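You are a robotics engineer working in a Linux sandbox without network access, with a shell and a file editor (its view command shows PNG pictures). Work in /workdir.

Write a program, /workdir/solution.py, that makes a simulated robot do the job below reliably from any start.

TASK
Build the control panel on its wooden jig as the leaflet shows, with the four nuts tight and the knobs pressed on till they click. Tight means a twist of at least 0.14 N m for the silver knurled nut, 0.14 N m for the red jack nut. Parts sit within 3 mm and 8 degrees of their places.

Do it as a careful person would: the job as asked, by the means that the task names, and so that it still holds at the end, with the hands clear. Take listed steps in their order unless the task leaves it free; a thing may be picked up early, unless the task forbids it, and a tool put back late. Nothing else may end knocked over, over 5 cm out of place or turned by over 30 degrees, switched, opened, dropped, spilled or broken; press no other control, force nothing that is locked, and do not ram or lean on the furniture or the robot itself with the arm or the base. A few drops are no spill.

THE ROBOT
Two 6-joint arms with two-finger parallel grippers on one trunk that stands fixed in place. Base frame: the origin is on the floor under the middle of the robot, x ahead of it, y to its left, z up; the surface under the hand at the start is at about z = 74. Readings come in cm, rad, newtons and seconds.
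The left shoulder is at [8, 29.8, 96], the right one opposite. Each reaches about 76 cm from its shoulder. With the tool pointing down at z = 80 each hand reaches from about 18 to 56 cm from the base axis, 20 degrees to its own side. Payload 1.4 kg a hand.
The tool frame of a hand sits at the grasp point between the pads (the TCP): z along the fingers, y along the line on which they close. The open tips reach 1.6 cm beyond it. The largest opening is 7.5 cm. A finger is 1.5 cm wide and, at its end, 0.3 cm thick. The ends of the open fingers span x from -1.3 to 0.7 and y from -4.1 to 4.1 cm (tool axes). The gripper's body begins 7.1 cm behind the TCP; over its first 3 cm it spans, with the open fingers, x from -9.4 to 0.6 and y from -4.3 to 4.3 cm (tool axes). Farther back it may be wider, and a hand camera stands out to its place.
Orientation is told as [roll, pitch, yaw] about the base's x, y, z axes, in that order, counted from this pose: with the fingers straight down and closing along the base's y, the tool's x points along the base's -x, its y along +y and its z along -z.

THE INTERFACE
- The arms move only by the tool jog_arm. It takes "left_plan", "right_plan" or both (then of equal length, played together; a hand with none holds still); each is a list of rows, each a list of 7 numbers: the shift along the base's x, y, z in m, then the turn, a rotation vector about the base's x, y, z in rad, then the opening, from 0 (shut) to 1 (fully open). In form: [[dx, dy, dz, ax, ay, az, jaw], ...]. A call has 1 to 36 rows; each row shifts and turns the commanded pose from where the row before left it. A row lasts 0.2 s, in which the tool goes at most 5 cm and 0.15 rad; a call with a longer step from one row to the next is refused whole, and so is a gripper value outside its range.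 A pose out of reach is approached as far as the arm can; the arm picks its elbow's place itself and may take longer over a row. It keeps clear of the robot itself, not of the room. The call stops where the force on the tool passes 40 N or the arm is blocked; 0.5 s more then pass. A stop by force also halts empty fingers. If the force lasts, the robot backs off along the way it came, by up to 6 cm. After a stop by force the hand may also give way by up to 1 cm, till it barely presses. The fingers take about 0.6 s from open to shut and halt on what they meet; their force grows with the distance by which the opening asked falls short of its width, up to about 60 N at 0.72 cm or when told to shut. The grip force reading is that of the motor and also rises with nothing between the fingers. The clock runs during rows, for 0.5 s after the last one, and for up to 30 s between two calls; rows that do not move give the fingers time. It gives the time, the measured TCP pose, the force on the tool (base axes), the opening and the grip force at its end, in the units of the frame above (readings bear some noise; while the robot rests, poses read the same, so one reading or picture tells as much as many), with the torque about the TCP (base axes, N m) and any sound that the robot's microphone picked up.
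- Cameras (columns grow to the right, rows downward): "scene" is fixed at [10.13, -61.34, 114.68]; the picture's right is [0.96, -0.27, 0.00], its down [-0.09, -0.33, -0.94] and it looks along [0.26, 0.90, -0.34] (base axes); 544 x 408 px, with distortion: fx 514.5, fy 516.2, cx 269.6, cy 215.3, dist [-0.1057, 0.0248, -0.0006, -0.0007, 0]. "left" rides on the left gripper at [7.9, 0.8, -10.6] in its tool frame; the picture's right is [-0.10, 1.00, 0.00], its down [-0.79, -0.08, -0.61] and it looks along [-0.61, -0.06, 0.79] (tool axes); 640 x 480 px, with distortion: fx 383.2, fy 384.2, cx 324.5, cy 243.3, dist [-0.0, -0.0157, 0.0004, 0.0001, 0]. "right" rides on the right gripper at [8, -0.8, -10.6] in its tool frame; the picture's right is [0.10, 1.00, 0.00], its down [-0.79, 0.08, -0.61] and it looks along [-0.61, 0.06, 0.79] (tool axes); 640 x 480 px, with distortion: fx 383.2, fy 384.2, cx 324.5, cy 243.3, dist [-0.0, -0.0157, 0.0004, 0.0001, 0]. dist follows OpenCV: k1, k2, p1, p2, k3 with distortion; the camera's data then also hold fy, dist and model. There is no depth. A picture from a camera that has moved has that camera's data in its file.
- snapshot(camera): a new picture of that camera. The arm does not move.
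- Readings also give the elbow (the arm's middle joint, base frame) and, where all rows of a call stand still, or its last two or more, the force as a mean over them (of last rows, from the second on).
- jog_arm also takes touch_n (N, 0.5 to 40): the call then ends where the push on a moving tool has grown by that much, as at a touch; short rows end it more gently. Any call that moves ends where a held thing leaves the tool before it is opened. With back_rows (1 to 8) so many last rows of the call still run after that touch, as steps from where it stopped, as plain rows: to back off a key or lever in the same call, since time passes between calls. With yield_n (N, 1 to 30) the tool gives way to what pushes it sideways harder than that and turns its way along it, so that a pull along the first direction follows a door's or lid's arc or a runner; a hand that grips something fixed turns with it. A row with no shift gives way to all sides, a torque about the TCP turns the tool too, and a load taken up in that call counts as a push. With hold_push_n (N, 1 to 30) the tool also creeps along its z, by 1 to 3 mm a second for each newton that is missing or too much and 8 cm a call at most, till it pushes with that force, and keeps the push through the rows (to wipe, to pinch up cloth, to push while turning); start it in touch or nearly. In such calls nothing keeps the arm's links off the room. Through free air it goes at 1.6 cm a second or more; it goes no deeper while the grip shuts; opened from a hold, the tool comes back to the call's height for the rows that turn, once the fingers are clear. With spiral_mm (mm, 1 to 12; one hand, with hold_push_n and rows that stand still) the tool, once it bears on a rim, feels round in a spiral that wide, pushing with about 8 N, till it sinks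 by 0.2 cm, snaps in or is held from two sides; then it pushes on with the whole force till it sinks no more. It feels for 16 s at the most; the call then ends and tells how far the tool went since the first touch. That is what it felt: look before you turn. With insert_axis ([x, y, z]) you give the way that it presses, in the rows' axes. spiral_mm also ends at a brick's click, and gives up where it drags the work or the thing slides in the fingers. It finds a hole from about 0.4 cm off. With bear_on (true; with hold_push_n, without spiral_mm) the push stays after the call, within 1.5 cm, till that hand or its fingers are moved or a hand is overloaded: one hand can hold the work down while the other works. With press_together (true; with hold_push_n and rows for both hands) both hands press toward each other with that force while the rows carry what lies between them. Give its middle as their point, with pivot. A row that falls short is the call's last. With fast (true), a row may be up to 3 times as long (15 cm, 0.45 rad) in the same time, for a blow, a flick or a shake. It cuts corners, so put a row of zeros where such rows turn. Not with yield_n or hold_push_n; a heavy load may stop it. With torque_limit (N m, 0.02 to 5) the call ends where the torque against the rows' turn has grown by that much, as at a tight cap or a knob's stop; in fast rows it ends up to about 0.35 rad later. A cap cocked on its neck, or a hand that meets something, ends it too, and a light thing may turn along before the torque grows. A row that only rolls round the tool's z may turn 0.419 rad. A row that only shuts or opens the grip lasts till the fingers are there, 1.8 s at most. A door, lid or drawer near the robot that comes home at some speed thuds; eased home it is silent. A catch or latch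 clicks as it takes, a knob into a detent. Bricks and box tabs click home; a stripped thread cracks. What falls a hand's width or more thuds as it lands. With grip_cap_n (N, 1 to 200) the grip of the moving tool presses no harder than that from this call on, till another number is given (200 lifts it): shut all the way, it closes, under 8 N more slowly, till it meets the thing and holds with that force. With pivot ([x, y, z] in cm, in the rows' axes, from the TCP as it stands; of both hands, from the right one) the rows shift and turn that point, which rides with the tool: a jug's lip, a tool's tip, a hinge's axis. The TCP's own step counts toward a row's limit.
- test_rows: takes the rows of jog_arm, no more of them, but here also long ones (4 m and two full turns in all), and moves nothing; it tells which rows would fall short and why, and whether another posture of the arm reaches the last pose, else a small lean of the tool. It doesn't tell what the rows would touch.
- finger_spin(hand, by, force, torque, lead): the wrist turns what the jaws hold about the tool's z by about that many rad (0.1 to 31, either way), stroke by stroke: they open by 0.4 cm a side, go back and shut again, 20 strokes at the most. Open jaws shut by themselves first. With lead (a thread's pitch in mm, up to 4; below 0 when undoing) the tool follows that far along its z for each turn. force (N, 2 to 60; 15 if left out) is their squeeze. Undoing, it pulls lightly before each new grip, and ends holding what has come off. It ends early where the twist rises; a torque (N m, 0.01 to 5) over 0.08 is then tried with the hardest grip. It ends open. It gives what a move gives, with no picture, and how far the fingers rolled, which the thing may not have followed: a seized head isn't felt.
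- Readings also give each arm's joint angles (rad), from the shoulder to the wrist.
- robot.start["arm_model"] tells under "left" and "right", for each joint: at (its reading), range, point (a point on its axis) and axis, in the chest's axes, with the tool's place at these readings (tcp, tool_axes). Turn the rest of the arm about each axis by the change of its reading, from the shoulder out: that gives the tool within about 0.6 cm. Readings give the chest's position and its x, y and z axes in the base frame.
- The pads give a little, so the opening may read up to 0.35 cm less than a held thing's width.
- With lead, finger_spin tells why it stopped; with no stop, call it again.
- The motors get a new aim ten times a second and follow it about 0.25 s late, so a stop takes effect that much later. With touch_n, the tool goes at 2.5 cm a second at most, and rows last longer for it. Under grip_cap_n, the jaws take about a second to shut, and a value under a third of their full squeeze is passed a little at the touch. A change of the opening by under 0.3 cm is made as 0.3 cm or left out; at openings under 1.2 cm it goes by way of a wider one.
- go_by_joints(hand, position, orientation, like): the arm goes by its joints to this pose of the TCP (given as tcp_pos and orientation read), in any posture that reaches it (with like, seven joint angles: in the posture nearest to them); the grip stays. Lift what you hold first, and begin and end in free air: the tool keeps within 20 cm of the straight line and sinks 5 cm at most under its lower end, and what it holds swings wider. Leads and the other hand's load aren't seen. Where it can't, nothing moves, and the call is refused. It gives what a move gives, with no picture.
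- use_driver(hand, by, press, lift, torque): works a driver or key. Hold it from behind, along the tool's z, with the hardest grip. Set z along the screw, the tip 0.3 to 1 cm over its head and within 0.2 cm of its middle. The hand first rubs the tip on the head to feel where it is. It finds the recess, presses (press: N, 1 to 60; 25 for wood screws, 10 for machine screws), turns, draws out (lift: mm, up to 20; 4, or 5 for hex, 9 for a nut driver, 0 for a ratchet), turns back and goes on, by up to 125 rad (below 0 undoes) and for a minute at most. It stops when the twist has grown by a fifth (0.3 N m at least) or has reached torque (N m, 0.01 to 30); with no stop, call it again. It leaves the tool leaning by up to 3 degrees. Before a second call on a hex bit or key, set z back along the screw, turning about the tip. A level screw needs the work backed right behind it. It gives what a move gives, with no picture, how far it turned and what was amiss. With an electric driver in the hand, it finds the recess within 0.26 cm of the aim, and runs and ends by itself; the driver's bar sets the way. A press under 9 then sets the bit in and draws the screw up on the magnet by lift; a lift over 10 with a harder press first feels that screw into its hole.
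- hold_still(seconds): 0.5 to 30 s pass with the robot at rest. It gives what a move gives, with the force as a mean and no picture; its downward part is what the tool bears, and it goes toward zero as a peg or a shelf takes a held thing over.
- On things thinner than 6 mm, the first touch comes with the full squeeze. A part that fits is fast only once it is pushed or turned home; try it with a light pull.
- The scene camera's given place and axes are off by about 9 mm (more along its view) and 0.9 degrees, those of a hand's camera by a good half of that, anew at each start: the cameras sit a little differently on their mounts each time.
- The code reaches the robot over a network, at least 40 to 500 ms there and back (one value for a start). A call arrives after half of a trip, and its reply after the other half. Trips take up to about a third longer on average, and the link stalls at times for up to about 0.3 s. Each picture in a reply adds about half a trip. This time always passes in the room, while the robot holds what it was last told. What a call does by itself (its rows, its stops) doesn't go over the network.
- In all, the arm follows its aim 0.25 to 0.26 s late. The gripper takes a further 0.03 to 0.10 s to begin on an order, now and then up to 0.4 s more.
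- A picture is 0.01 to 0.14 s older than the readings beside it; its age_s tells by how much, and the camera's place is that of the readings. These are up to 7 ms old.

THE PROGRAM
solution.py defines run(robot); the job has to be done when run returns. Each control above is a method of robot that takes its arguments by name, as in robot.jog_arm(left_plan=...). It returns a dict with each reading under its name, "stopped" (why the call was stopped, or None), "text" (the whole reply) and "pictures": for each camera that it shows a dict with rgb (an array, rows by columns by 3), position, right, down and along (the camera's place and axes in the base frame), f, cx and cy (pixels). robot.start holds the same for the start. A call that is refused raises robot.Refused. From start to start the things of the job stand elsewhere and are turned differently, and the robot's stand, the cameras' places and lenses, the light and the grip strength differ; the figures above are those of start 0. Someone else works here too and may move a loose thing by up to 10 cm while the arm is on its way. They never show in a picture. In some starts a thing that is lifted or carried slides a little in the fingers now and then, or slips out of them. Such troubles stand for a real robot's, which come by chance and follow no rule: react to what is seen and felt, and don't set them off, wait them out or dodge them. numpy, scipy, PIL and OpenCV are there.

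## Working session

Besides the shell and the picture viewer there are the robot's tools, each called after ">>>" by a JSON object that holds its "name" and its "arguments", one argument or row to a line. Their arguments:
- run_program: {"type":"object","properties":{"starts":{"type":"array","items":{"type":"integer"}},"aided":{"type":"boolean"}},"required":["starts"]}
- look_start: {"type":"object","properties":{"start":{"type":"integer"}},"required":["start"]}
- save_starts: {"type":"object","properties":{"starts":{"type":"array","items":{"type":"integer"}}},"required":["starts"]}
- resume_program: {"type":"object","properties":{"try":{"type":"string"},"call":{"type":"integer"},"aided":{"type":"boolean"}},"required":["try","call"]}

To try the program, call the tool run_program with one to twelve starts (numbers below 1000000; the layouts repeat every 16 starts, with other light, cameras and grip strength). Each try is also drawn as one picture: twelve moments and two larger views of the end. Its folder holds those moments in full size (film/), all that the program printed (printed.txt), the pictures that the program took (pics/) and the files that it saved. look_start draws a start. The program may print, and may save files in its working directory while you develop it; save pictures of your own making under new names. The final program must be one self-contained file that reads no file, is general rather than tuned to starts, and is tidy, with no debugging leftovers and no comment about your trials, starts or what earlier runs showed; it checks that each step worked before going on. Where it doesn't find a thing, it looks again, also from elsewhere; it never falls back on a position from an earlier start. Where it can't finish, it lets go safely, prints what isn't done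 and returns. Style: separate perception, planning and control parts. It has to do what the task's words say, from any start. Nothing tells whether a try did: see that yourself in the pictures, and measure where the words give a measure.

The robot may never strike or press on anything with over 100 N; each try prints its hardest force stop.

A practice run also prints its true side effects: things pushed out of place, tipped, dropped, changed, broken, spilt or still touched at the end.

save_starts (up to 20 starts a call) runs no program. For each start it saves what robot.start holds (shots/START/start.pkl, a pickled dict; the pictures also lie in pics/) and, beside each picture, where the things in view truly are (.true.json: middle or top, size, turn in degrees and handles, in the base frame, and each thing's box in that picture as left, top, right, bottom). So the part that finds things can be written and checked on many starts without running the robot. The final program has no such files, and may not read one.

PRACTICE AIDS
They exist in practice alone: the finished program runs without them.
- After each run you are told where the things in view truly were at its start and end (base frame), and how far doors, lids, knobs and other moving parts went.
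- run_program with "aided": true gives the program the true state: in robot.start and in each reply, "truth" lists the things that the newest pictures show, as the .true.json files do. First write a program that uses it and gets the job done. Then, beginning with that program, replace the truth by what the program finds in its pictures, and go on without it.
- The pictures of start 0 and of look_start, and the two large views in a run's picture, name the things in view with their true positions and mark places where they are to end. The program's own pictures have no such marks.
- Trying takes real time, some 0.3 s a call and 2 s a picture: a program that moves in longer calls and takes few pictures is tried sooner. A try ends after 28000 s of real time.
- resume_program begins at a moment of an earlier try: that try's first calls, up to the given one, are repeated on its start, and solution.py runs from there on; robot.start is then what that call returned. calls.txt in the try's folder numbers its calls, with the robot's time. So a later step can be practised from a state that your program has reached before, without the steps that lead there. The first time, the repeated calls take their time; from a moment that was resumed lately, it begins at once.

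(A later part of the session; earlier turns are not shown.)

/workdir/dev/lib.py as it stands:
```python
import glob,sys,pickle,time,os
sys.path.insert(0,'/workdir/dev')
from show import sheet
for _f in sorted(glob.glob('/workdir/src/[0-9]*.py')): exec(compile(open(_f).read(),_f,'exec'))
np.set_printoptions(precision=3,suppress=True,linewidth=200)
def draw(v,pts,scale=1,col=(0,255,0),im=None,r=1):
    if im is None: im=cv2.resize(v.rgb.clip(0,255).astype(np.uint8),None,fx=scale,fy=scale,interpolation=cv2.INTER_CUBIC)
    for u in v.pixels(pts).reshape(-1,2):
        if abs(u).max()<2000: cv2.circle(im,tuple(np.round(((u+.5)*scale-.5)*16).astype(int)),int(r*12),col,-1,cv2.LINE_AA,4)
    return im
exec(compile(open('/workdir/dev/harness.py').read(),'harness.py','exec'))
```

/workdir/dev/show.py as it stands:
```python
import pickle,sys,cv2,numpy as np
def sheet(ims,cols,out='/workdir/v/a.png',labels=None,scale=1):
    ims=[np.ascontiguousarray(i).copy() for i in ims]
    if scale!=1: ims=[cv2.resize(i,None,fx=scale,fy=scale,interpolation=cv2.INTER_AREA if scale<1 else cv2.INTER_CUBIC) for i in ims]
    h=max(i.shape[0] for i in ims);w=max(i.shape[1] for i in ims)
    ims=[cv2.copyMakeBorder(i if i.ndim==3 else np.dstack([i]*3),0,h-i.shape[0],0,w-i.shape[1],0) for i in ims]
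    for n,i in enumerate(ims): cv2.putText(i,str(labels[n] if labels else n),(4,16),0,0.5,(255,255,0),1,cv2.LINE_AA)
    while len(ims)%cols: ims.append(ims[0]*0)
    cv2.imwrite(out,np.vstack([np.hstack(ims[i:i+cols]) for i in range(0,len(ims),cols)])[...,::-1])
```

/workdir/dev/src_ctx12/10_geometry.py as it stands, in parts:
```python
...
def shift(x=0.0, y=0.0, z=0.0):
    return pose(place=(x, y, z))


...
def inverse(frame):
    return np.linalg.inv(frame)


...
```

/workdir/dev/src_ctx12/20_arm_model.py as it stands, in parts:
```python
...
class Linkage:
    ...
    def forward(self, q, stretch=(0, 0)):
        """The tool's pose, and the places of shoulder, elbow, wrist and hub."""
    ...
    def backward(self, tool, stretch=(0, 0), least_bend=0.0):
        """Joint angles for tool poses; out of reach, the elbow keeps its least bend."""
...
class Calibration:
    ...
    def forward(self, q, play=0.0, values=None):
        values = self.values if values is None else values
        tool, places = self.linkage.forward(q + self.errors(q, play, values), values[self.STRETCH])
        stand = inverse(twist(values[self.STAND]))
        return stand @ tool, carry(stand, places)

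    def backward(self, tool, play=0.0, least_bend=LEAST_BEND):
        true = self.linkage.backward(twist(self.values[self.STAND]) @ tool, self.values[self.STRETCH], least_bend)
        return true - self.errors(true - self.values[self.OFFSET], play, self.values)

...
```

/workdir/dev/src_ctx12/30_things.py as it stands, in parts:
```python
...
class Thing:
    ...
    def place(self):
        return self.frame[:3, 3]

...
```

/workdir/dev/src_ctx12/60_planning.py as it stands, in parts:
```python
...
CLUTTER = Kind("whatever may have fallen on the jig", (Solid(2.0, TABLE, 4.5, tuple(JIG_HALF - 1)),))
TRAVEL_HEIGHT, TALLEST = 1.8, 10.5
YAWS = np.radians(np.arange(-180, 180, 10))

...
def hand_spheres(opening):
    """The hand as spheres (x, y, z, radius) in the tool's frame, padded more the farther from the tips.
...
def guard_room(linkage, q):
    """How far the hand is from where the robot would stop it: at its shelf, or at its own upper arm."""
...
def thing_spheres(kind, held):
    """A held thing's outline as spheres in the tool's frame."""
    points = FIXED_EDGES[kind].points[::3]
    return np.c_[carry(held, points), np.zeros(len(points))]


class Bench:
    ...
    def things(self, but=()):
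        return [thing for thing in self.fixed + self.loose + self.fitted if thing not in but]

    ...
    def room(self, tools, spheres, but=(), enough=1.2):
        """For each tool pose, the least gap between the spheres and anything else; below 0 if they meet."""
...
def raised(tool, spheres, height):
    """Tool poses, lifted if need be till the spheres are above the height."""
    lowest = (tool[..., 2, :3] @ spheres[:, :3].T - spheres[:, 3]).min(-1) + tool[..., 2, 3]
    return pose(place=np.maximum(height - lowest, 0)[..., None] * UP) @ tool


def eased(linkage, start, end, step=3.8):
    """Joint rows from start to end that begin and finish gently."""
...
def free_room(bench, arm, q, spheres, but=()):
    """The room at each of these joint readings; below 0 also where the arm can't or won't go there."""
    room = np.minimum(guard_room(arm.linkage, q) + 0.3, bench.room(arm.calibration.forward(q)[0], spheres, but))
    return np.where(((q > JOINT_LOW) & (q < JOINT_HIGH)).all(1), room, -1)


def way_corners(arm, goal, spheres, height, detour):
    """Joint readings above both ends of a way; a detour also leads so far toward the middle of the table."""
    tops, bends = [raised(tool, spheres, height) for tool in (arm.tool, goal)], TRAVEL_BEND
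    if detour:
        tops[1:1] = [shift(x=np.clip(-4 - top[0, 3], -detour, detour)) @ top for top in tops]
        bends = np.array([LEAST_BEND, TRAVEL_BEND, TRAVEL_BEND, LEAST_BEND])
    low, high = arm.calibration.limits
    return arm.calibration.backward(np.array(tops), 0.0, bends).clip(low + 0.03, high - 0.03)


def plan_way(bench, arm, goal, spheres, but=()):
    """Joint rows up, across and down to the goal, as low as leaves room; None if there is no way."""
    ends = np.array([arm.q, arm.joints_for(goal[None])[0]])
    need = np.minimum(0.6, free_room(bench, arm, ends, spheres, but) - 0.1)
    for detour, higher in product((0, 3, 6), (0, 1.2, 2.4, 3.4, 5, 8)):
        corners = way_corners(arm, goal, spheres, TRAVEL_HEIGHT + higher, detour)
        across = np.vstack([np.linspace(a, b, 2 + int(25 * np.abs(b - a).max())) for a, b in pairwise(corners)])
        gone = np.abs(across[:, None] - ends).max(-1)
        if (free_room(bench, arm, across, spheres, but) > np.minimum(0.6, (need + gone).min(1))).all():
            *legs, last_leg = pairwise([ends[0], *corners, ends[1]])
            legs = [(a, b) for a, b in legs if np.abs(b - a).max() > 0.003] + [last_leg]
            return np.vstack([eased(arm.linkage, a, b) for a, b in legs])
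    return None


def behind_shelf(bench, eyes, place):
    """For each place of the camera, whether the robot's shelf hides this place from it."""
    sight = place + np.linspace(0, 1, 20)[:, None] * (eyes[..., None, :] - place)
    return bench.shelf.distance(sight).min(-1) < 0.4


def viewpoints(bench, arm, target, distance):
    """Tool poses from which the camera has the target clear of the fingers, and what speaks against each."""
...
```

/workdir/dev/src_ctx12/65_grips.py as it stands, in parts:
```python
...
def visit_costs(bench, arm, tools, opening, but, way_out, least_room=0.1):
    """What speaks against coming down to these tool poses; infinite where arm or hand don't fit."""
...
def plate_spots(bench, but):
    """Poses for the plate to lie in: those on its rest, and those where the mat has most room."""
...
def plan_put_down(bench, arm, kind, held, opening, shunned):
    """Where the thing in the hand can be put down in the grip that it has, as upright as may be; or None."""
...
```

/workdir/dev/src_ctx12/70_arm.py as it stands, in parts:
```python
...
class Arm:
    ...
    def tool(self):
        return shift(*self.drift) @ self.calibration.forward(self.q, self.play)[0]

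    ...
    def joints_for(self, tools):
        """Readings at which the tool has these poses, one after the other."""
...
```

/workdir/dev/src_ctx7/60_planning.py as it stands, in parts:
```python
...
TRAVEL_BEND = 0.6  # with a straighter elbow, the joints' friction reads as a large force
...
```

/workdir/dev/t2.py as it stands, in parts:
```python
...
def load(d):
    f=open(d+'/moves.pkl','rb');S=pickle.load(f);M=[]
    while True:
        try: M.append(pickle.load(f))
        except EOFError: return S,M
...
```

```bash
cd /workdir && cat src/85_handling.py
```

```text
# ======================================================================================
# Control: taking things and putting them down
# ======================================================================================

GRIP_FORCES = {VOLUME: 25, TONE: 25, JACK: 25, PLATE: 30, SILVER_NUT: 30, RED_NUT: 30, KNOB: 45}
LOOSE_GRIP = 8
SURE, LIKELY = 0.55, 0.33  # the share of its edges that a thing has to show
CLEAR_OF_ALL = 5.5


class Handler(Worker):
    """Carries one thing at a time: `load` is that thing and `held` its pose in the tool's frame."""

    def __init__(self, robot):
        super().__init__(robot)
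        self.load = self.held = self.wide = None
        self.last_touch, self.in_vain, self.blocked = np.zeros(3), [], []

    def covers(self, but=()):
        return [thing for thing in self.bench.things(but) if thing.kind is not NEIGHBOURS]

    def survey(self, wanted):
        """Finds the loose things anew; after a mishap from other places, and fallen ones of the wanted kind too."""
        bench, change = self.bench, min(self.bench.whim, 1.0)
        known, views = [] if bench.surveyed else bench.loose, []

        def search(new_views, heights):
            views.extend(new_views)
            bench.loose = list(known)
            plate = find_plate(views, self.covers() + [bench.shelf], heights) if PLATE in bench.missing() else None
            bench.loose += [plate] if plate else []
            bench.loose += search_table(views, self.covers() + [bench.shelf])

        places = SURVEY + change * bench.chance.uniform(-3, 3, 3) * [1, 1, 0]
        search(self.look_over(places, 25 - 2 * change, change), NEAR_TABLE)
        if bench.missing():
            places = blind_spots(bench, views, self.covers(bench.loose) + [bench.shelf])
            search(self.look_over(places, 21, change), NEAR_TABLE)
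        if wanted in bench.missing() and change:
            places = [np.r_[self.last_touch[:2], -1.0], np.array([0, 5.0, 0]), np.array([0, -5.0, 0])]
            search([view for place in places for view in self.views_around(place, (21, 21, 21))], ANY_HEIGHT)
            for _ in range(bench.missing().count(wanted) if wanted is not PLATE else 0):
                bench.loose += self.hunt(wanted, views)
        bench.unseen, bench.surveyed = [], True

    def hunt(self, kind, views):
        """Looks closely at the places where a fallen part may be. Gives a list with the part, if it is found."""
        covers, found = self.covers() + [self.bench.shelf], []
        for place in stray_spots(kind, views, covers, self.last_touch, self.in_vain):
            views.extend(self.views_around(place))
            found.append(measure_stray(kind, place, views, covers))
            if found[-1][0] > 1.5:
                break
            self.in_vain.append(place)
        _, part = max(found, key=lambda one: one[0], default=(0, None))
        return [part] if part else []

    def look_again(self, thing, view):
        """Measures a thing from close by. Tells whether it is there, and whether all is as it was known."""
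        fit = measure_again(thing, view, self.covers([thing]))
        if fit.share() < (LIKELY if thing.is_stray else SURE):
            return False, False
        moved = norm(fit.frame[:3, 3] - thing.place)
        thing.frame = fit.frame if thing.is_stray else settled(thing.kind, fit.frame)
        newcomers = search_table([view], self.covers() + [self.bench.shelf])
        self.bench.loose += newcomers
        return True, moved < 0.6 and not newcomers

    def approach(self, thing, plan):
        """Brings the open hand above the thing; False if the plan has to be made anew."""
        def go_above():
            plan.arm.jaw = plan.grips.opening
            self.go(plan.arm, shift(*plan.way_out) @ thing.frame @ plan.grip)

        go_above()
        there, as_known = self.look_again(thing, plan.arm.look(self.covers()))
        if not there:
            for view in self.look_over([thing.place], 19, self.bench.whim):
                there, as_known = self.look_again(thing, view)
            if not there:
                raise Mishap(f"the {thing.kind.name} is no longer where it was")
            go_above()
        return as_known

    def take_hold(self, thing, plan):
        """Grips the thing; False if the plan has to be made anew."""
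        arm, grips = plan.arm, plan.grips
        if not self.approach(thing, plan):
            return False
        self.wide, self.last_touch = grips.opening, thing.place
        for depth in grips.depths:
            arm.come_down(thing.frame @ plan.grip, plan.way_out, depth)
            held = inverse(arm.tool) @ thing.frame
            held[1, 3] = inverse(plan.grip)[1, 3]
            if arm.grip(grips.width, GRIP_FORCES[thing.kind]):
                self.bench.loose.remove(thing)
                self.load, self.held = thing, held
                return True
            arm.set_jaw(self.wide)
        raise Mishap(f"the fingers missed the {thing.kind.name}")

    def pick(self, thing, plan):
        """Takes the thing up; False if the plan has to be made anew."""
        if not self.take_hold(thing, plan):
            return False
        self.out.move(shift(*plan.way_out) @ thing.frame @ plan.grip, step=1.0)
        self.look_at_load()
        return True

    def sees_load(self):
        """Measures how the load sits in the fingers. Tells whether that worked."""
        arm, kind = self.out, self.load.kind
        if arm.opening < 0.5:
            raise Dropped(f"the {kind.name} has left the fingers")
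        view = arm.look(self.covers() + [Thing(kind, arm.tool @ self.held)])
        fit = measure_held(kind, self.held, view, self.covers())
        if fit.share() > 0.42:
            self.held = inverse(view.tool) @ fit.frame
        return fit.share() > 0.3

    def look_at_load(self):
        if not self.sees_load():
            raise Mishap(f"the {self.load.kind.name} doesn't sit in the fingers as it should")

    def carry_to(self, frame):
        arm = self.out
        spheres = np.vstack([hand_spheres(arm.opening), thing_spheres(self.load.kind, self.held)])
        self.go(arm, frame @ inverse(self.held), spheres)

    def move_load(self, frame, step=0.3):
        self.out.move(frame @ inverse(self.held), step=step, touching=True)

    def height_over(self, frame):
        return (self.out.tool @ self.held)[2, 3] - frame[2, 3]

    def release(self, frame):
        """Leaves the load at this pose and draws back."""
        arm, thing = self.out, self.load
        thing.frame, self.load, self.last_touch = frame, None, frame[:3, 3]
        self.bench.loose.append(thing)
        arm.set_jaw(self.wide)
        arm.move(shift(z=3) @ arm.tool, step=1.0)
        return thing

    def put_down(self, frame):
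        """The place counts as blocked till the load has got there."""
        self.blocked.append(frame[:3, 3])
        self.carry_to(shift(z=2) @ frame)
        self.sees_load()
        self.out.come_down(raised(frame @ inverse(self.held), hand_spheres(self.wide), TABLE), UP, 0.08)
        self.blocked.clear()
        return self.release(frame)

    def stand_up(self, part, plan):
        """Stands a stray part on the table, or as nearly so as one grip allows; False if the plan is out of date."""
        if not self.take_hold(part, plan):
            return False
        self.put_away()
        return True

    def drag(self, part, plan):
        """Moves a stray part a little, in whatever hold the fingers get on it; False if the plan is out of date."""
        if not self.approach(part, plan):
            return False
        arm, self.wide, self.last_touch = plan.arm, plan.grips.opening, part.place
        arm.come_down(part.frame @ plan.grip, plan.way_out)
        arm.set_jaw(0, grip_cap_n=LOOSE_GRIP)
        arm.move(plan.goal @ plan.grip, step=0.5, touching=True)
        arm.set_jaw(self.wide)
        arm.move(shift(*plan.way_out) @ arm.tool, step=1.0)
        part.frame = plan.goal
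        return True

    def set_right(self, part):
        """Stands a stray part up or, if the fingers have no room for that, drags it clear."""
        plan = plan_rescue(self.bench, self.arms, part) or plan_drag(self.bench, self.arms, part)
        if not plan:
            raise Mishap(f"the fallen {part.kind.name} can't be reached")
        if (self.stand_up if plan.goal is None else self.drag)(part, plan):
            place = carry(part.frame, part.kind.middle)
            views = list(self.views_around(place))
            _, found = measure_stray(part.kind, place, views, self.covers([part]), part.frame[:3, 2])
            if not found:
                raise Mishap(f"the {part.kind.name} has rolled away")
            part.frame = found.frame

    def fetch(self, kind, goal, touched):
        """Takes up a thing of this kind in a grip that suits the goal. Gives the goal, turned as suits the grip."""
        bench, relays = self.bench, 0
        for _ in range(12):
            if not bench.surveyed:
                self.survey(kind)
            things = [thing for thing in bench.loose if thing.kind is kind and not thing.is_stray]
            strays = [thing for thing in bench.loose if thing.is_stray
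                      and (thing.kind is kind or bench.jig.distance(thing.place[None])[0] < 3)]
            if strays:
                self.set_right(strays[0])
                continue
            if not things:
                raise Mishap(f"no {kind.name} is to be seen")
            thing, plan = plan_fetch(bench, self.arms, things, goal, touched, fussy=relays < 2)
            if not plan:
                raise Mishap(f"the {kind.name} can't be reached")
            if self.pick(thing, plan):
                if plan.final:
                    return plan.goal
                self.put_down(plan.goal)
                relays += 1
        raise Mishap(f"the {kind.name} can't be taken")

    def put_away(self):
        """Lifts the hand clear and puts down what it holds."""
        arm = self.out
        over_jig = self.bench.jig.distance(arm.tool[None, :3, 3] * [1, 1, 0])[0] < 3
        with suppress(OutOfReach):
            arm.move(raised(arm.tool, hand_spheres(arm.opening), CLEAR_OF_ALL if over_jig else TRAVEL_HEIGHT), step=1.0)
        if self.load:
            frame = plan_put_down(self.bench, arm, self.load.kind, self.held, self.wide, self.blocked)
            if frame is None:
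                raise Mishap(f"there is no room to put the {self.load.kind.name} down")
            self.put_down(frame)

    def recover(self):
        """Frees the hand after a mishap. Nothing on the table is sure any more."""
        arm = self.out
        if arm:
            if not self.load and arm.jaw == 0:
                arm.set_jaw(min(max(self.wide, arm.opening + 0.8), FULL_OPENING))
            self.put_away()
        self.bench.forget()
```

View /workdir/runs/067_start623/film.png

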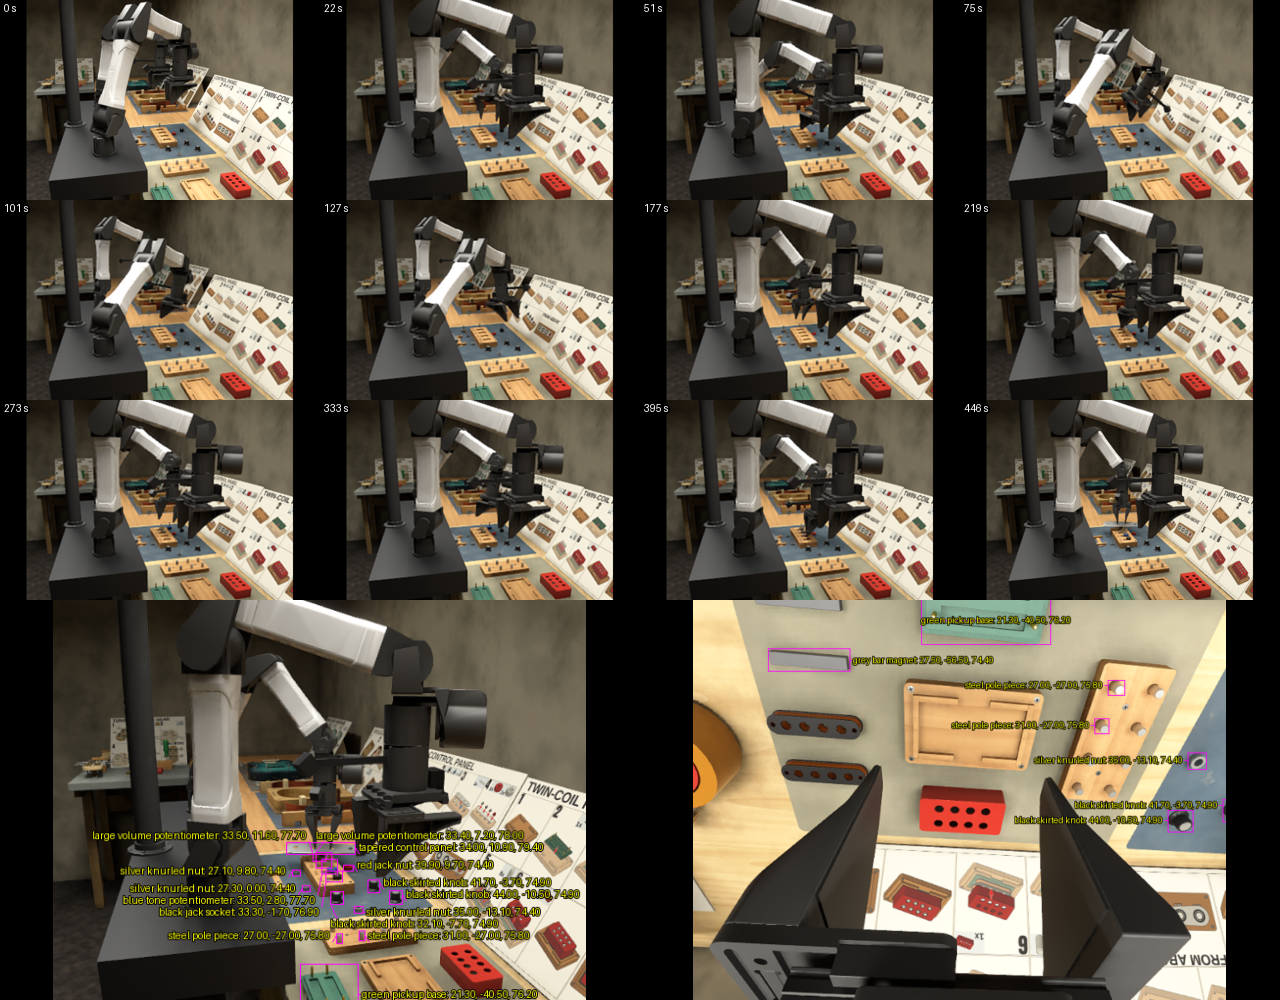

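```bash
cd /workdir && grep -n "MISHAP\|STEP" runs/067_start623/log.txt | head -8; sed -n 1,161p src/65_grips.py; sed -n 194,322p src/65_grips.py
```

```text
1:[0] STEP 0 cpu 0
2:[51] STEP 0 cpu 3
12:[97] STEP 1 cpu 14
21:[115] STEP 2 cpu 17
28:[125] MISHAP stopped in row 36 (left hand): the held thing left the tool; the commanded pose is now the measured one
41:[181] STEP 3 cpu 34
50:[197] STEP 4 cpu 37
56:[206] MISHAP the hand has no free way
# ======================================================================================
# Planning: grips, transfers and strokes
# ======================================================================================

TILTS = np.radians(np.arange(-35, 46, 5))
HOLE_CHORD = 0.9
HOLE_TILTS = np.radians([13, 16, 20, 27, 35, 45, 55, -14, -18, -23, -28, -35])
TIP_HEIGHTS = {VOLUME: 0.7, TONE: 0.7, JACK: 0.7, SILVER_NUT: 0.1, RED_NUT: 0.1, KNOB: 0.55}
LIFT, DRAG = 4.5, 3.0
FIRST_STROKE = 8  # steps of YAWS


@dataclass
class Grips:
    """Tool poses in a thing's frame; those in one column differ only by the thing's symmetry."""
    poses: np.ndarray
    costs: np.ndarray
    width: float
    opening: float
    least_room: float = 0.1
    depths: tuple = (0.0,)  # how much lower to reach, try by try


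@dataclass
class Transfer:
    """How a thing gets from where it is to its goal in one grip."""
    cost: float
    arm: object
    grips: Grips
    grip: np.ndarray  # the tool's pose in the thing's frame
    way_out: np.ndarray
    goal: np.ndarray = None
    final: bool = False


def round_grips(yaws, tilts, height, back=0.0):
    """Tool poses about an upright thing's axis, the lowest corner of the tips at this height."""
    yaws, tilts = np.broadcast_arrays(yaws, tilts)
    axes, x = hand_turn(yaws, tilts), np.minimum(0.5 * tilts - 0.05 + back, FINGER_FRONT)
    corner = np.maximum((FINGER_FRONT - x) * np.sin(tilts), (FINGER_BACK[0][0] - x) * np.sin(tilts))
    return pose(axes, (height + corner)[..., None] * UP - x[..., None] * axes[..., 0] - TIP * axes[..., 2])


def tilt_costs(tilts):
    return 2.5 * tilts ** 2 + 0.6 * np.maximum(-tilts, 0)


def edge_grips(frame, least_depth):
    """Pinches across the plate, reaching as far below its top as the table or the jig lets them."""
    grips, costs = [], []
    for y, wanted, yaw in product((0.3, -1.1, 1.1, -2.2, 2.2), (0.6, 0.4), (np.pi / 2, -np.pi / 2)):
        tips = carry(frame, [(x, y + side, 0) for x in (-2.6, -1.8, 1.8, 2.6) for side in (-0.5, 0.5)])
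        free = (tips[:, 2] - np.where(JIG.solids[0].beside(tips) < 0.3, 0, TABLE)).min()
        depth = np.clip(free, least_depth, wanted)
        for tilt in np.radians([0, 10, 20, -10] if depth > 0.5 else [0]):
            grips.append(shift(y=y, z=-depth) @ round_grips(yaw, tilt, 0))
            costs.append(0.12 * abs(y - 0.3) + 2 * abs(tilt) + 0.6 - depth if free > depth - 0.1 else np.inf)
    return Grips(np.array([grips]), np.array(costs), PLATE.width, PLATE.width + 1.0, depths=(0.05, 0.2))


def hole_grips():
    """Pinches of the plate with a corner of each fingertip in one of two neighbouring holes.

    The corner's flanks rise at two slopes, which decide where it dips in deepest.
    """
    grips, costs = [], []
    for y, yaw, tilt in product((0, 4.4, -4.4), (0, np.pi), HOLE_TILTS):
        corner = FINGER_FRONT if tilt > 0 else FINGER_BACK[0][0]
        before, behind = 1 / np.tan((np.pi / 2 - tilt, tilt) if tilt > 0 else (-tilt, 0.83 + tilt))
        dip = HOLE_CHORD / (before + behind)
        spot = upright((0, y, -PLATE_THICKNESS), yaw) @ shift(x=np.clip(dip * (before - behind) / 2, -0.22, 0.22))
        grips.append(spot @ pose(hand_turn(0, tilt)) @ shift(-corner, 0, -TIP))
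        costs.append(0.3 * abs(y) + 4 * max(0.33 - dip, 0) + 2 * (abs(tilt) < 0.26))
    return Grips(np.array([grips]), np.array(costs), 3.6, 4.4 - FINGER_THICKNESS[0][0], depths=(0.15, 0.35))


def part_grips(kind, back=0.0, higher=0.0):
    """Grips round an upright part; `back` moves it toward the fingers' front edge."""
    poses, costs = round_grips(YAWS[:, None], TILTS, TIP_HEIGHTS[kind] + higher, back), tilt_costs(TILTS)
    if kind.has_tab:
        tab_hidden = 0.35 * np.minimum(1 - np.cos(YAWS[:, None]), 1)
        poses, costs = poses.reshape(1, -1, 4, 4), (costs + tab_hidden).ravel()
    return Grips(poses, costs, kind.width, kind.width + 1.2)


def relay_grips(kind):
    """Grips that are good enough to move a part to a better place, the surest first."""
    yield replace(part_grips(kind), least_room=0.3)
    for back, higher, room in ((0, 0.1, 0.3), (0.3, 0.2, 0.15), (0, 0.1, 0.0), (0.3, 0.2, 0.0), (0.7, 0.3, 0.0)):
        yield replace(part_grips(kind, back, higher), opening=kind.width + 0.7, least_room=room)


def pinches_itself(kind, grips, width):
    """For each grip, whether the closing fingers would meet the part elsewhere than at this width."""
    back = inverse(grips)
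    x, y, z = np.moveaxis(TIPPED_EDGES[kind].points @ np.swapaxes(back[:, :3, :3], 1, 2) + back[:, None, :3, 3], -1, 0)
    within = (x > finger_section(z)[0] - 0.15) & (x < FINGER_FRONT + 0.15) & (z < TIP + 0.15)
    return (within & (np.abs(y) > width / 2 + 0.03)).any(1)


def stray_grips(part):
    """Pinches across the broad bodies of a part that lies anyhow; those are best in which it can be stood up."""
    for solid in (solid for solid in part.kind.solids if solid.radius > 0.8):
        leeway = max((solid.high - solid.low) / 2 - 0.4, 0)
        yaws, tilts, aside, past = np.array(list(product(YAWS, YAWS, {0, leeway, -leeway}, (0.45, 0.28, 0.15)))).T
        axes = hand_turn(yaws, tilts)
        grips = pose(axes, np.outer((solid.low + solid.high) / 2 + aside, UP) - (TIP - past)[:, None] * axes[..., 2])
        _, rolled, steep = (part.frame[2, :3] @ axes).T
        costs = (2.5 * np.abs(tilts - np.clip(tilts, TILTS[0], TILTS[-1])) + 0.4 * np.abs(tilts) + 1.5 * (0.45 - past)
                 + np.abs(aside) + 1.5 * np.abs(rolled) + (1 + steep) + 0.4 * (solid.high - solid.low < 0.5))
        good = (steep < -0.68) & (np.abs(rolled) < 0.6)
        good[good] = ~pinches_itself(part.kind, grips[good], 2 * solid.radius)
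        for gap, extra in ((1.2, 0), (0.6, 0.5)):
            yield Grips(grips[good], costs[good] + extra, 2 * solid.radius, 2 * solid.radius + gap, 0.0)


def visit_costs(bench, arm, tools, opening, but, way_out, least_room=0.1):
    """What speaks against coming down to these tool poses; infinite where arm or hand don't fit."""
    stops = pose(place=np.array([0, 0.2, 0.5, 1])[:, None] * np.asarray(way_out)[..., None, :]) @ tools[..., None, :, :]
    q = arm.calibration.backward(stops)
    slack = arm.calibration.slack(q).min(-1)
    room, good = np.full(slack.shape, -1.0), slack > 0.03
    if good.any():
        room[good] = free_room(bench, arm, q[good].reshape(-1, 6), hand_spheres(opening), but).reshape(-1, 4).min(1)
    costs = (0.04 / np.clip(slack, 0.03, 0.4) + 0.25 / np.clip(room, 0.1, 1.0)
             + 0.3 * np.abs(q[..., 0, 4] - np.pi / 2) + 0.05 * np.abs(q[..., 0, 5]))
    return np.where(room > least_room, costs, np.inf)


def worst_on_stroke(costs, steps):
    """For each yaw (the first axis), the worst cost met on a clockwise stroke from there."""
    return np.max([np.roll(costs, k, 0) for k in range(steps + 1)], 0)


def plan_transfer(bench, arms, thing, start, grips, goal, touched=()):
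    """The best way to take a thing from start to goal, or None.

    A final goal comes with the things that the tips may touch there.
    """
    costs, picks, plans = bench.varied(grips.costs), start @ grips.poses, []
    slanted = picks[..., :3, 2] * LIFT / np.minimum(picks[..., 2:3, 2], -0.5)
    beneath = [bench.jig, *touched] if start[2, 3] > -0.8 else []
    for arm in arms:
        puts = visit_costs(bench, arm, goal @ grips.poses, grips.opening, [thing, *touched], 3 * UP)
        if thing.kind in NUTS and touched:
            puts = worst_on_stroke(puts, FIRST_STROKE)
        for way_out, extra in ((np.broadcast_to(LIFT * UP, slanted.shape), 0), (slanted, 0.3)):
            takes = visit_costs(bench, arm, picks, grips.opening, [thing, *beneath], way_out, grips.least_room)
            eyes = way_out + (picks @ arm.linkage.mount)[..., :3, 3]
            takes += 0.8 * behind_shelf(bench, eyes, start[:3, 3] - [0.5, 0, 0])
            total = takes.min(0) + puts.min(0) + costs + extra
            k = total.argmin()
            take, put = takes[:, k].argmin(), puts[:, k].argmin()
            plans.append(Transfer(total[k], arm, grips, grips.poses[take, k], way_out[take, k],
                                  goal @ grips.poses[put, k] @ inverse(grips.poses[take, k]), bool(touched)))
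            if total[k] < 2:
                break
    best = min(plans, key=lambda plan: plan.cost)
    return best if np.isfinite(best.cost) else None


def blind_spots(bench, views, covers):
    """Places on the table that the views show poorly, the worst first."""
    spots = np.array([(x, y, TABLE + 0.8) for x in range(-18, 19) for y in range(-24, 25)], float)
    shown = sum(clearness(view, spots, covers) for view in views)
    wanted = (shown < 0.6) & (bench.jig.distance(spots) > 0.8) & (carry(inverse(bench.shelf.frame), spots)[:, 0] > 16)
    return spots[best_apart(spots, np.where(wanted, shown + 0.01 * norm(spots), np.inf), 7, 8.0)]


def plate_spots(bench, but):
    """Poses for the plate to lie in: those on its rest, and those where the mat has most room."""
    rim = thing_spheres(PLATE, shift(z=0.3))
    on_rest = [lying(PLATE, REST_TOP + (x, 0, 0), yaw) for yaw in (0, np.pi) for x in (0, 0.9, 1.5)]
    on_rest = [frame for frame in on_rest if bench.room(frame[None], rim, [*but, bench.rest])[0] > 0.3]
    x, y, yaw = np.array(list(product(range(-15, 14), range(-16, 17, 2), np.radians(np.arange(-90, 91, 30))))).T
    frames = lying(PLATE, np.c_[x, y, np.full(len(x), TABLE)], yaw)
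    fingers = np.array([(side * 2.6, 0, 0.9, 1.0) for side in (1, -1)])
    room = bench.room(frames, np.vstack([rim[::3], fingers]), but, 2.5)
    ahead = carry(inverse(bench.shelf.frame), frames[:, :3, 3])[:, 0]
    costs = 0.1 * np.maximum(np.abs(ahead - 40) - 5, 0) + 0.3 * np.abs(yaw) + 0.03 * np.abs(y) - room
    return on_rest, frames[best_apart(frames[:, :3, 3], np.where(room > 0.5, costs, np.inf), 10)]


def plan_plate(bench, arms, plate, goal, touched):
    """The plate's next move. It is best taken by its edges where it lies raised, and gets there by its holes."""
    def by_edges(start, least_depth):
        return plan_transfer(bench, arms, plate, start, edge_grips(start, least_depth), goal, touched)

    def by_holes(spots, least_depth):
        plans = [(plan_transfer(bench, arms, plate, plate.frame, hole_grips(), spot), by_edges(spot, least_depth))
                 for spot in spots if norm(spot[:3, 3] - plate.place) > 0.5]
        plans = [(relay.cost + onward.cost, relay) for relay, onward in plans if relay and onward]
        return min(plans, key=lambda plan: plan[0])[1] if plans else None

    on_rest, on_mat = plate_spots(bench, [plate])
    ways = [(by_edges, plate.frame, 0.4), (by_holes, on_rest, 0.4),
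            (by_edges, plate.frame, PLATE_THICKNESS), (by_holes, on_mat, PLATE_THICKNESS)]
    order = np.argsort(bench.varied(0.4 * np.arange(len(ways))))
    return next(filter(None, (way(*terms) for way, *terms in (ways[k] for k in order))), None)


def plan_relay(bench, arms, part):
    """A transfer to a place from which the part is easy to take, or None."""
    kind, spots = part.kind, free_spots(bench, [part])[:3]
    goals = [lying(kind, spot, yaw) for yaw in ((0, 1, -1, 2, -2, 3) if kind.has_tab else (0,)) for spot in spots
             if norm(spot - part.place) > 2]
    for grips in relay_grips(kind):
        if any(np.isfinite(visit_costs(bench, arm, part.frame @ grips.poses, grips.opening, [part], 0.1 * UP,
                                       grips.least_room)).any() for arm in arms):
            for goal in goals:
                plan = plan_transfer(bench, arms, part, part.frame, grips, goal)
                if plan:
                    return plan
    return None


def plan_fetch(bench, arms, things, goal, touched, fussy):
    """Which of these like things to take next, and how. If fussy, a poor grip is bettered by a relay."""
    if things[0].kind is PLATE:
        return things[0], plan_plate(bench, arms, things[0], goal, touched)
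    options = []
    for part in things:
        plan = plan_transfer(bench, arms, part, part.frame, part_grips(part.kind), goal, touched)
        options.append((plan.cost if plan else np.inf, part, plan))
        if options[-1][0] < 1.5:
            break
    for cost, part, plan in sorted(options, key=lambda option: option[0]):
        if cost > (2.0 + bench.whim if fussy else 99):
            plan = plan_relay(bench, arms, part) or plan
        if plan:
            return part, plan
    return things[0], None


def plan_rescue(bench, arms, part):
    """How to take up a stray part, or None."""
    options = [(np.inf, None)]
    for grips, arm in product(stray_grips(part), arms):
        costs = bench.varied(grips.costs) + visit_costs(bench, arm, part.frame @ grips.poses, grips.opening, [part],
                                                        LIFT * UP, grips.least_room)
        options += [(cost, Transfer(cost, arm, grips, grip, LIFT * UP)) for cost, grip in zip(costs, grips.poses)]
    return min(options, key=lambda option: option[0])[1]


def loose_grips(part):
    """Pinches from above, wide enough for the whole of a part that lies anyhow."""
    for facing in upright(np.zeros((len(YAWS), 3)), YAWS):
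        local = inverse(facing) @ part.frame
        points = carry(local, TIPPED_EDGES[part.kind].points)
        (_, low, foot), high = points.min(0), points[:, 1].max()
        tools = shift(carry(local, part.kind.middle)[0], (low + high) / 2, foot) @ round_grips(0, TILTS, 0.3)
        yield Grips(inverse(local) @ tools, tilt_costs(TILTS) + 0.3 * (high - low), high - low, high - low + 0.7, 0.0)


def plan_drag(bench, arms, part):
    """How to drag a stray part over the table to where there is more room, or None."""
    middle, steps = carry(part.frame, part.kind.middle), DRAG * np.c_[np.cos(YAWS), np.sin(YAWS), 0 * YAWS]
    room = np.min([thing.distance(middle + steps) for thing in bench.things([part])], 0)
    steps = steps[best_apart(steps, bench.varied(-room), 2, 1.5)] if middle[2] < TABLE + 2.2 else []
    options = [(np.inf, None)]
    for step, grips, arm in product(steps, loose_grips(part), arms):
        goal = shift(*step) @ part.frame
        costs = bench.varied(grips.costs) + visit_costs(bench, arm, np.array([part.frame, goal])[:, None] @ grips.poses,
                                                        grips.opening, [part], LIFT * UP, grips.least_room).sum(0)
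        options += [(cost, Transfer(cost, arm, grips, grip, LIFT * UP, goal)) for cost, grip in zip(costs, grips.poses)]
    return min(options, key=lambda option: option[0])[1]


def stood_up(kind, held, spot):
    """Poses in which the hand can hold a round part on a spot of the table."""
    frames = pose(hand_turn(YAWS[:, None], TILTS).reshape(-1, 3, 3) @ held[:3, :3])
    lowest = (frames[:, 2, :3] @ np.vstack([rims(kind), TIPPED_EDGES[kind].points]).T).min(1)
    frames[:, :3, 3] = spot - frames[:, :3, :3] @ kind.middle * [1, 1, 0] - np.outer(lowest, UP)
    return frames


def plan_put_down(bench, arm, kind, held, opening, shunned):
    """Where the thing in the hand can be put down in the grip that it has, as upright as may be; or None."""
    if kind is PLATE:
        frames = np.array([frame for frames in plate_spots(bench, ()) for frame in frames]).reshape(-1, 4, 4)
        costs = 2.0 * np.arange(len(frames))
    else:
        frames = np.array([stood_up(kind, held, spot) for spot in free_spots(bench, ())]).reshape(-1, 4, 4)
        costs = 5 * lean(frames) + np.linspace(0, 0.6, len(frames)) + 0.1 * np.abs(heading(frames))
    tools = raised(frames @ inverse(held), hand_spheres(opening), TABLE)
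    costs += visit_costs(bench, arm, tools, opening, (), 3 * UP)
    costs += sum(30 * (norm(frames[:, :3, 3] - place) < 3) for place in shunned)
    return frames[costs.argmin()] if np.isfinite(costs).any() else None
```

```bash
cd /workdir && cat > dev/w1.py <<'EOF'
from lib import *
b=pickle.load(open('/workdir/runs/067_start623/ck_214.pkl','rb'));arm=b.out;bench=b.bench
print('tool',arm.tool[:3,3],'q',arm.q,'load',(arm.tool@b.held)[:3,3],'held',b.held[:3,3],'shelf',bench.shelf.frame[:3,3])
print([ (t.kind.name,t.place.round(1)) for t in bench.things()],bench.unseen)
frame=plan_put_down(bench,arm,b.load.kind,b.held,b.wide,b.blocked);print(frame,b.blocked)
spheres=np.vstack([hand_spheres(arm.opening),thing_spheres(b.load.kind,b.held)])
goal=shift(z=2)@frame@inverse(b.held)
ends=np.array([arm.q,arm.joints_for(goal[None])[0]]);print(ends,free_room(bench,arm,ends,spheres))
need=np.minimum(0.6,free_room(bench,arm,ends,spheres)-0.1)
for detour,higher in product((0,3,6),(0,1.2,2.4,3.4,5,8)):
    corners=way_corners(arm,goal,spheres,TRAVEL_HEIGHT+higher,detour)
    across=np.vstack([np.linspace(a,c,2+int(25*np.abs(c-a).max())) for a,c in pairwise(corners)])
    gone=np.abs(across[:,None]-ends).max(-1)
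    m=free_room(bench,arm,across,spheres)-np.minimum(0.6,(need+gone).min(1));i=m.argmin()
    T=arm.calibration.forward(across[i:i+1])[0]
    print(detour,higher,f'{i}/{len(m)} {m[i]:.2f} guard {guard_room(arm.linkage,across[i:i+1])[0]:.2f} hand {bench.room(T,hand_spheres(arm.opening))[0]:.2f} load {bench.room(T,thing_spheres(b.load.kind,b.held))[0]:.2f}',T[0,:3,3].round(1),across[i].round(2))
EOF
cd dev && python w1.py
```

```text
tool [-14.025   6.75    4.274] q [0.615 0.387 2.256 0.699 1.25  0.685] load [-14.068   6.62    2.835] held [-0.492  0.008  1.359] shelf [-33.713  -3.502 -76.577]
[('jig', array([0., 0., 0.])), ('plate rest', array([0., 0., 0.])), ('neighbouring work', array([0., 0., 0.])), ('silver nut', array([  1.9, -18.1,  -2.5])), ('silver nut', array([-6. ,  4.8, -2.5])), ('silver nut', array([-5.8, -5. , -2.5])), ('red nut', array([ 6.8,  4.6, -2.5])), ('knob', array([ -1. , -12.7,  -2.5])), ('knob', array([ 8.6, -8.6, -2.5])), ('knob', array([ 11. , -15.5,  -2.5])), ('volume potentiometer', array([ 0.9,  6.6, -0.6])), ('volume potentiometer', array([ 0.9,  2.2, -0.6])), ('tone potentiometer', array([ 0.9, -2.2, -0.6])), ('jack socket', array([ 0.9, -6.6, -0.6]))] []
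[[ 0.5   -0.866  0.     3.   ]
 [ 0.866  0.5    0.    16.   ]
 [ 0.     0.     1.    -2.3  ]
 [ 0.     0.     0.     1.   ]] [array([ 7. , 13. , -2.5]), array([ 3. , 16. , -2.3]), array([ 3. , 16. , -2.3]), array([ 3. , 16. , -2.3]), array([ 3. , 16. , -2.3]), array([ 3. , 16. , -2.3]), array([ 3. , 16. , -2.3]), array([ 3. , 16. , -2.3]), array([ 3. , 16. , -2.3]), array([ 3. , 16. , -2.3])]
[[ 0.615  0.387  2.256  0.699  1.25   0.685]
 [-0.028  0.748  1.863  0.789  1.167  0.911]] [0.654 1.2  ]
0 0 12/18 -0.53 guard 11.05 hand 1.20 load 0.07 [-1.4 11.7  3.9] [0.16 0.6  1.97 0.81 1.19 0.84]
0 1.2 0/18 -0.89 guard 0.64 hand 1.20 load -0.29 [-14.    6.7   5.3] [0.62 0.35 2.24 0.74 1.25 0.68]
0 2.4 0/18 -1.45 guard 0.65 hand 1.20 load -0.85 [-14.    6.7   6.5] [0.62 0.32 2.23 0.79 1.25 0.68]
0 3.4 0/18 -1.45 guard 0.65 hand 1.20 load -0.85 [-14.    6.7   7.5] [0.62 0.29 2.21 0.83 1.25 0.68]
0 5 0/18 -1.45 guard 0.66 hand 1.20 load -0.85 [-14.    6.7   9.1] [0.61 0.25 2.19 0.9  1.25 0.68]
0 8 0/17 -0.26 guard 1.02 hand 1.20 load 0.34 [-14.    6.7  12.1] [0.61 0.19 2.13 1.02 1.25 0.68]
3 0 15/26 -0.71 guard 9.37 hand 1.20 load -0.11 [-3.1 12.1  3.8] [0.17 0.56 2.05 0.78 1.2  0.81]
3 1.2 0/26 -0.89 guard 0.64 hand 1.20 load -0.29 [-14.    6.7   5.3] [0.62 0.35 2.24 0.74 1.25 0.68]
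3 2.4 0/25 -1.45 guard 0.65 hand 1.20 load -0.85 [-14.    6.7   6.5] [0.62 0.32 2.23 0.79 1.25 0.68]
3 3.4 0/25 -1.45 guard 0.65 hand 1.20 load -0.85 [-14.    6.7   7.5] [0.62 0.29 2.21 0.83 1.25 0.68]
3 5 0/25 -1.45 guard 0.66 hand 1.20 load -0.85 [-14.    6.7   9.1] [0.61 0.25 2.19 0.9  1.25 0.68]
3 8 0/25 -0.26 guard 1.02 hand 1.20 load 0.34 [-14.    6.7  12.1] [0.61 0.19 2.13 1.02 1.25 0.68]
6 0 18/32 -0.85 guard 8.66 hand 1.20 load -0.25 [-3.9 13.3  3.7] [0.12 0.53 2.11 0.76 1.2  0.81]
6 1.2 0/32 -0.89 guard 0.64 hand 1.20 load -0.29 [-14.    6.7   5.3] [0.62 0.35 2.24 0.74 1.25 0.68]
6 2.4 0/32 -1.45 guard 0.65 hand 1.20 load -0.85 [-14.    6.7   6.5] [0.62 0.32 2.23 0.79 1.25 0.68]
6 3.4 0/32 -1.45 guard 0.65 hand 1.20 load -0.85 [-14.    6.7   7.5] [0.62 0.29 2.21 0.83 1.25 0.68]
6 5 0/32 -1.45 guard 0.66 hand 1.20 load -0.85 [-14.    6.7   9.1] [0.61 0.25 2.19 0.9  1.25 0.68]
6 8 0/32 -0.26 guard 1.02 hand 1.20 load 0.34 [-14.    6.7  12.1] [0.61 0.19 2.13 1.02 1.25 0.68]
```

```bash
cd /workdir && python - <<'EOF'
p='/workdir/src/60_planning.py';s=open(p).read()
i=s.index("def way_corners(");j=s.index("def behind_shelf(")
s=s[:i]+'''def way_corners(arm, goal, spheres, height, detour, ducked):
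    """Joint readings above both ends of a way; a detour also leads so far toward the middle of the table.

    Ducked, it does so before it rises, which gets a load out from under the robot's shelf.
    """
    def from_end(tool):
        top = raised(tool, spheres, TRAVEL_HEIGHT if ducked else height)
        aside = shift(x=np.clip(-4 - top[0, 3], -detour, detour)) @ top
        return [top, aside, raised(aside, spheres, height)][:1 + bool(detour) + ducked]

    tops = np.array(from_end(arm.tool) + from_end(goal)[::-1])
    bends = np.r_[LEAST_BEND, np.full(len(tops) - 2, TRAVEL_BEND), LEAST_BEND] if detour else TRAVEL_BEND
    low, high = arm.calibration.limits
    return arm.calibration.backward(tops, 0.0, bends).clip(low + 0.03, high - 0.03)


def plan_way(bench, arm, goal, spheres, but=()):
    """Joint rows up, across and down to the goal, as low as leaves room; None if there is no way."""
    ends = np.array([arm.q, arm.joints_for(goal[None])[0]])
    need = np.minimum(0.6, free_room(bench, arm, ends, spheres, but) - 0.1)
    for (detour, ducked), higher in product(DETOURS, (0, 1.2, 2.4, 3.4, 5, 8)):
        corners = way_corners(arm, goal, spheres, TRAVEL_HEIGHT + higher, detour, ducked)
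        across = np.vstack([np.linspace(a, b, 2 + int(25 * np.abs(b - a).max())) for a, b in pairwise(corners)])
        gone = np.abs(across[:, None] - ends).max(-1)
        rising = arm.calibration.forward(np.linspace(ends, corners[[0, -1]], 6).reshape(-1, 6))[0]
        if ((free_room(bench, arm, across, spheres, but) > np.minimum(0.6, (need + gone).min(1))).all()
                and bench.room(rising, spheres, bench.things()).min() > min(0, *need)):
            *legs, last_leg = pairwise([ends[0], *corners, ends[1]])
            legs = [(a, b) for a, b in legs if np.abs(b - a).max() > 0.003] + [last_leg]
            return np.vstack([eased(arm.linkage, a, b) for a, b in legs])
    return None


'''+s[j:]
a="TRAVEL_HEIGHT, TALLEST = 1.8, 10.5\n";assert a in s
s=s.replace(a,a+"DETOURS = ((0, False), (3, False), (6, False), (3, True), (6, True))\n")
open(p,'w').write(s)
EOF
cat > dev/w2.py <<'EOF'
from lib import *
import lib
b=pickle.load(open('/workdir/runs/067_start623/ck_214.pkl','rb'));arm=b.out;bench=b.bench
spheres=np.vstack([hand_spheres(arm.opening),thing_spheres(b.load.kind,b.held)])
for frame in [f for fs in plate_spots(bench,()) for f in fs]+[shift(z=1.6)@PLATE_SEAT]:
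    goal=shift(z=2)@frame@inverse(b.held)
    if not np.isfinite(visit_costs(bench,arm,goal[None],b.wide,(),3*UP)[0]): continue
    w=plan_way(bench,arm,goal,spheres);print(frame[:3,3],None if w is None else (len(w),free_room(bench,arm,w,spheres).min().round(2)))
# old against new on many states
src=open('/workdir/dev/src_ctx12/60_planning.py').read();old=dict(vars(lib));exec(src[src.index('def way_corners('):src.index('def behind_shelf(')],old)
rng=np.random.default_rng(0);n=same=on=nn=0
for f in sorted(glob.glob('/workdir/runs/061_*/ck_*.pkl'))[::3]:
    b=pickle.load(open(f,'rb'))
    if not b.out: continue
    if rng.random()<.3: b.bench.unseen=[Thing(CLUTTER)]
    for target in SURVEY[rng.choice(12,4)]:
        tools,_=viewpoints(b.bench,b.out,target,21)
        for g in tools[rng.choice(len(tools),2)] if len(tools) else []:
            s=hand_spheres(7.5);w0=old['plan_way'](b.bench,b.out,g,s);w1=plan_way(b.bench,b.out,g,s)
            n+=1;on+=w0 is None;nn+=w1 is None;same+=w0 is not None and w1 is not None and w0.shape==w1.shape and np.allclose(w0,w1)
print('ways',n,'same',same,'old none',on,'new none',nn)
EOF
cd dev && python w2.py; grep -n "strokes\|STEP" ../runs/067_start611/log.txt ../runs/067_start616/log.txt | grep "STEP [5-9]\|strokes" | cut -c9-80
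```

```text
[-11.2   0.   -1.3] (6, np.float64(0.24))
[ 8.  14.  -2.3] (19, np.float64(0.15))
[ 3.  16.  -2.3] (22, np.float64(0.81))
ways 380 same 380 old none 0 new none 0
067_start611/log.txt:64:[215] STEP 5 cpu 26
067_start611/log.txt:75:[239] strokes ('right', np.float64(0.0), np.floa
067_start611/log.txt:96:[323] STEP 6 cpu 30
067_start611/log.txt:107:[350] strokes ('right', np.float64(0.0), np.flo
067_start611/log.txt:128:[430] STEP 7 cpu 33
067_start611/log.txt:139:[456] strokes ('right', np.float64(0.0), np.flo
067_start611/log.txt:160:[545] STEP 8 cpu 36
067_start611/log.txt:169:[563] strokes ('right', np.float64(0.0), np.flo
067_start611/log.txt:187:[629] STEP 9 cpu 40
067_start616/log.txt:80:[252] STEP 5 cpu 37
067_start616/log.txt:91:[278] strokes ('left', np.float64(5.0), np.float
067_start616/log.txt:112:[368] STEP 6 cpu 39
067_start616/log.txt:123:[396] strokes ('right', np.float64(5.0), np.flo
067_start616/log.txt:144:[481] STEP 7 cpu 42
067_start616/log.txt:155:[505] strokes ('right', np.float64(0.0), np.flo
067_start616/log.txt:176:[587] STEP 8 cpu 45
067_start616/log.txt:185:[607] strokes ('right', np.float64(0.0), np.flo
067_start616/log.txt:203:[670] STEP 9 cpu 48
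```

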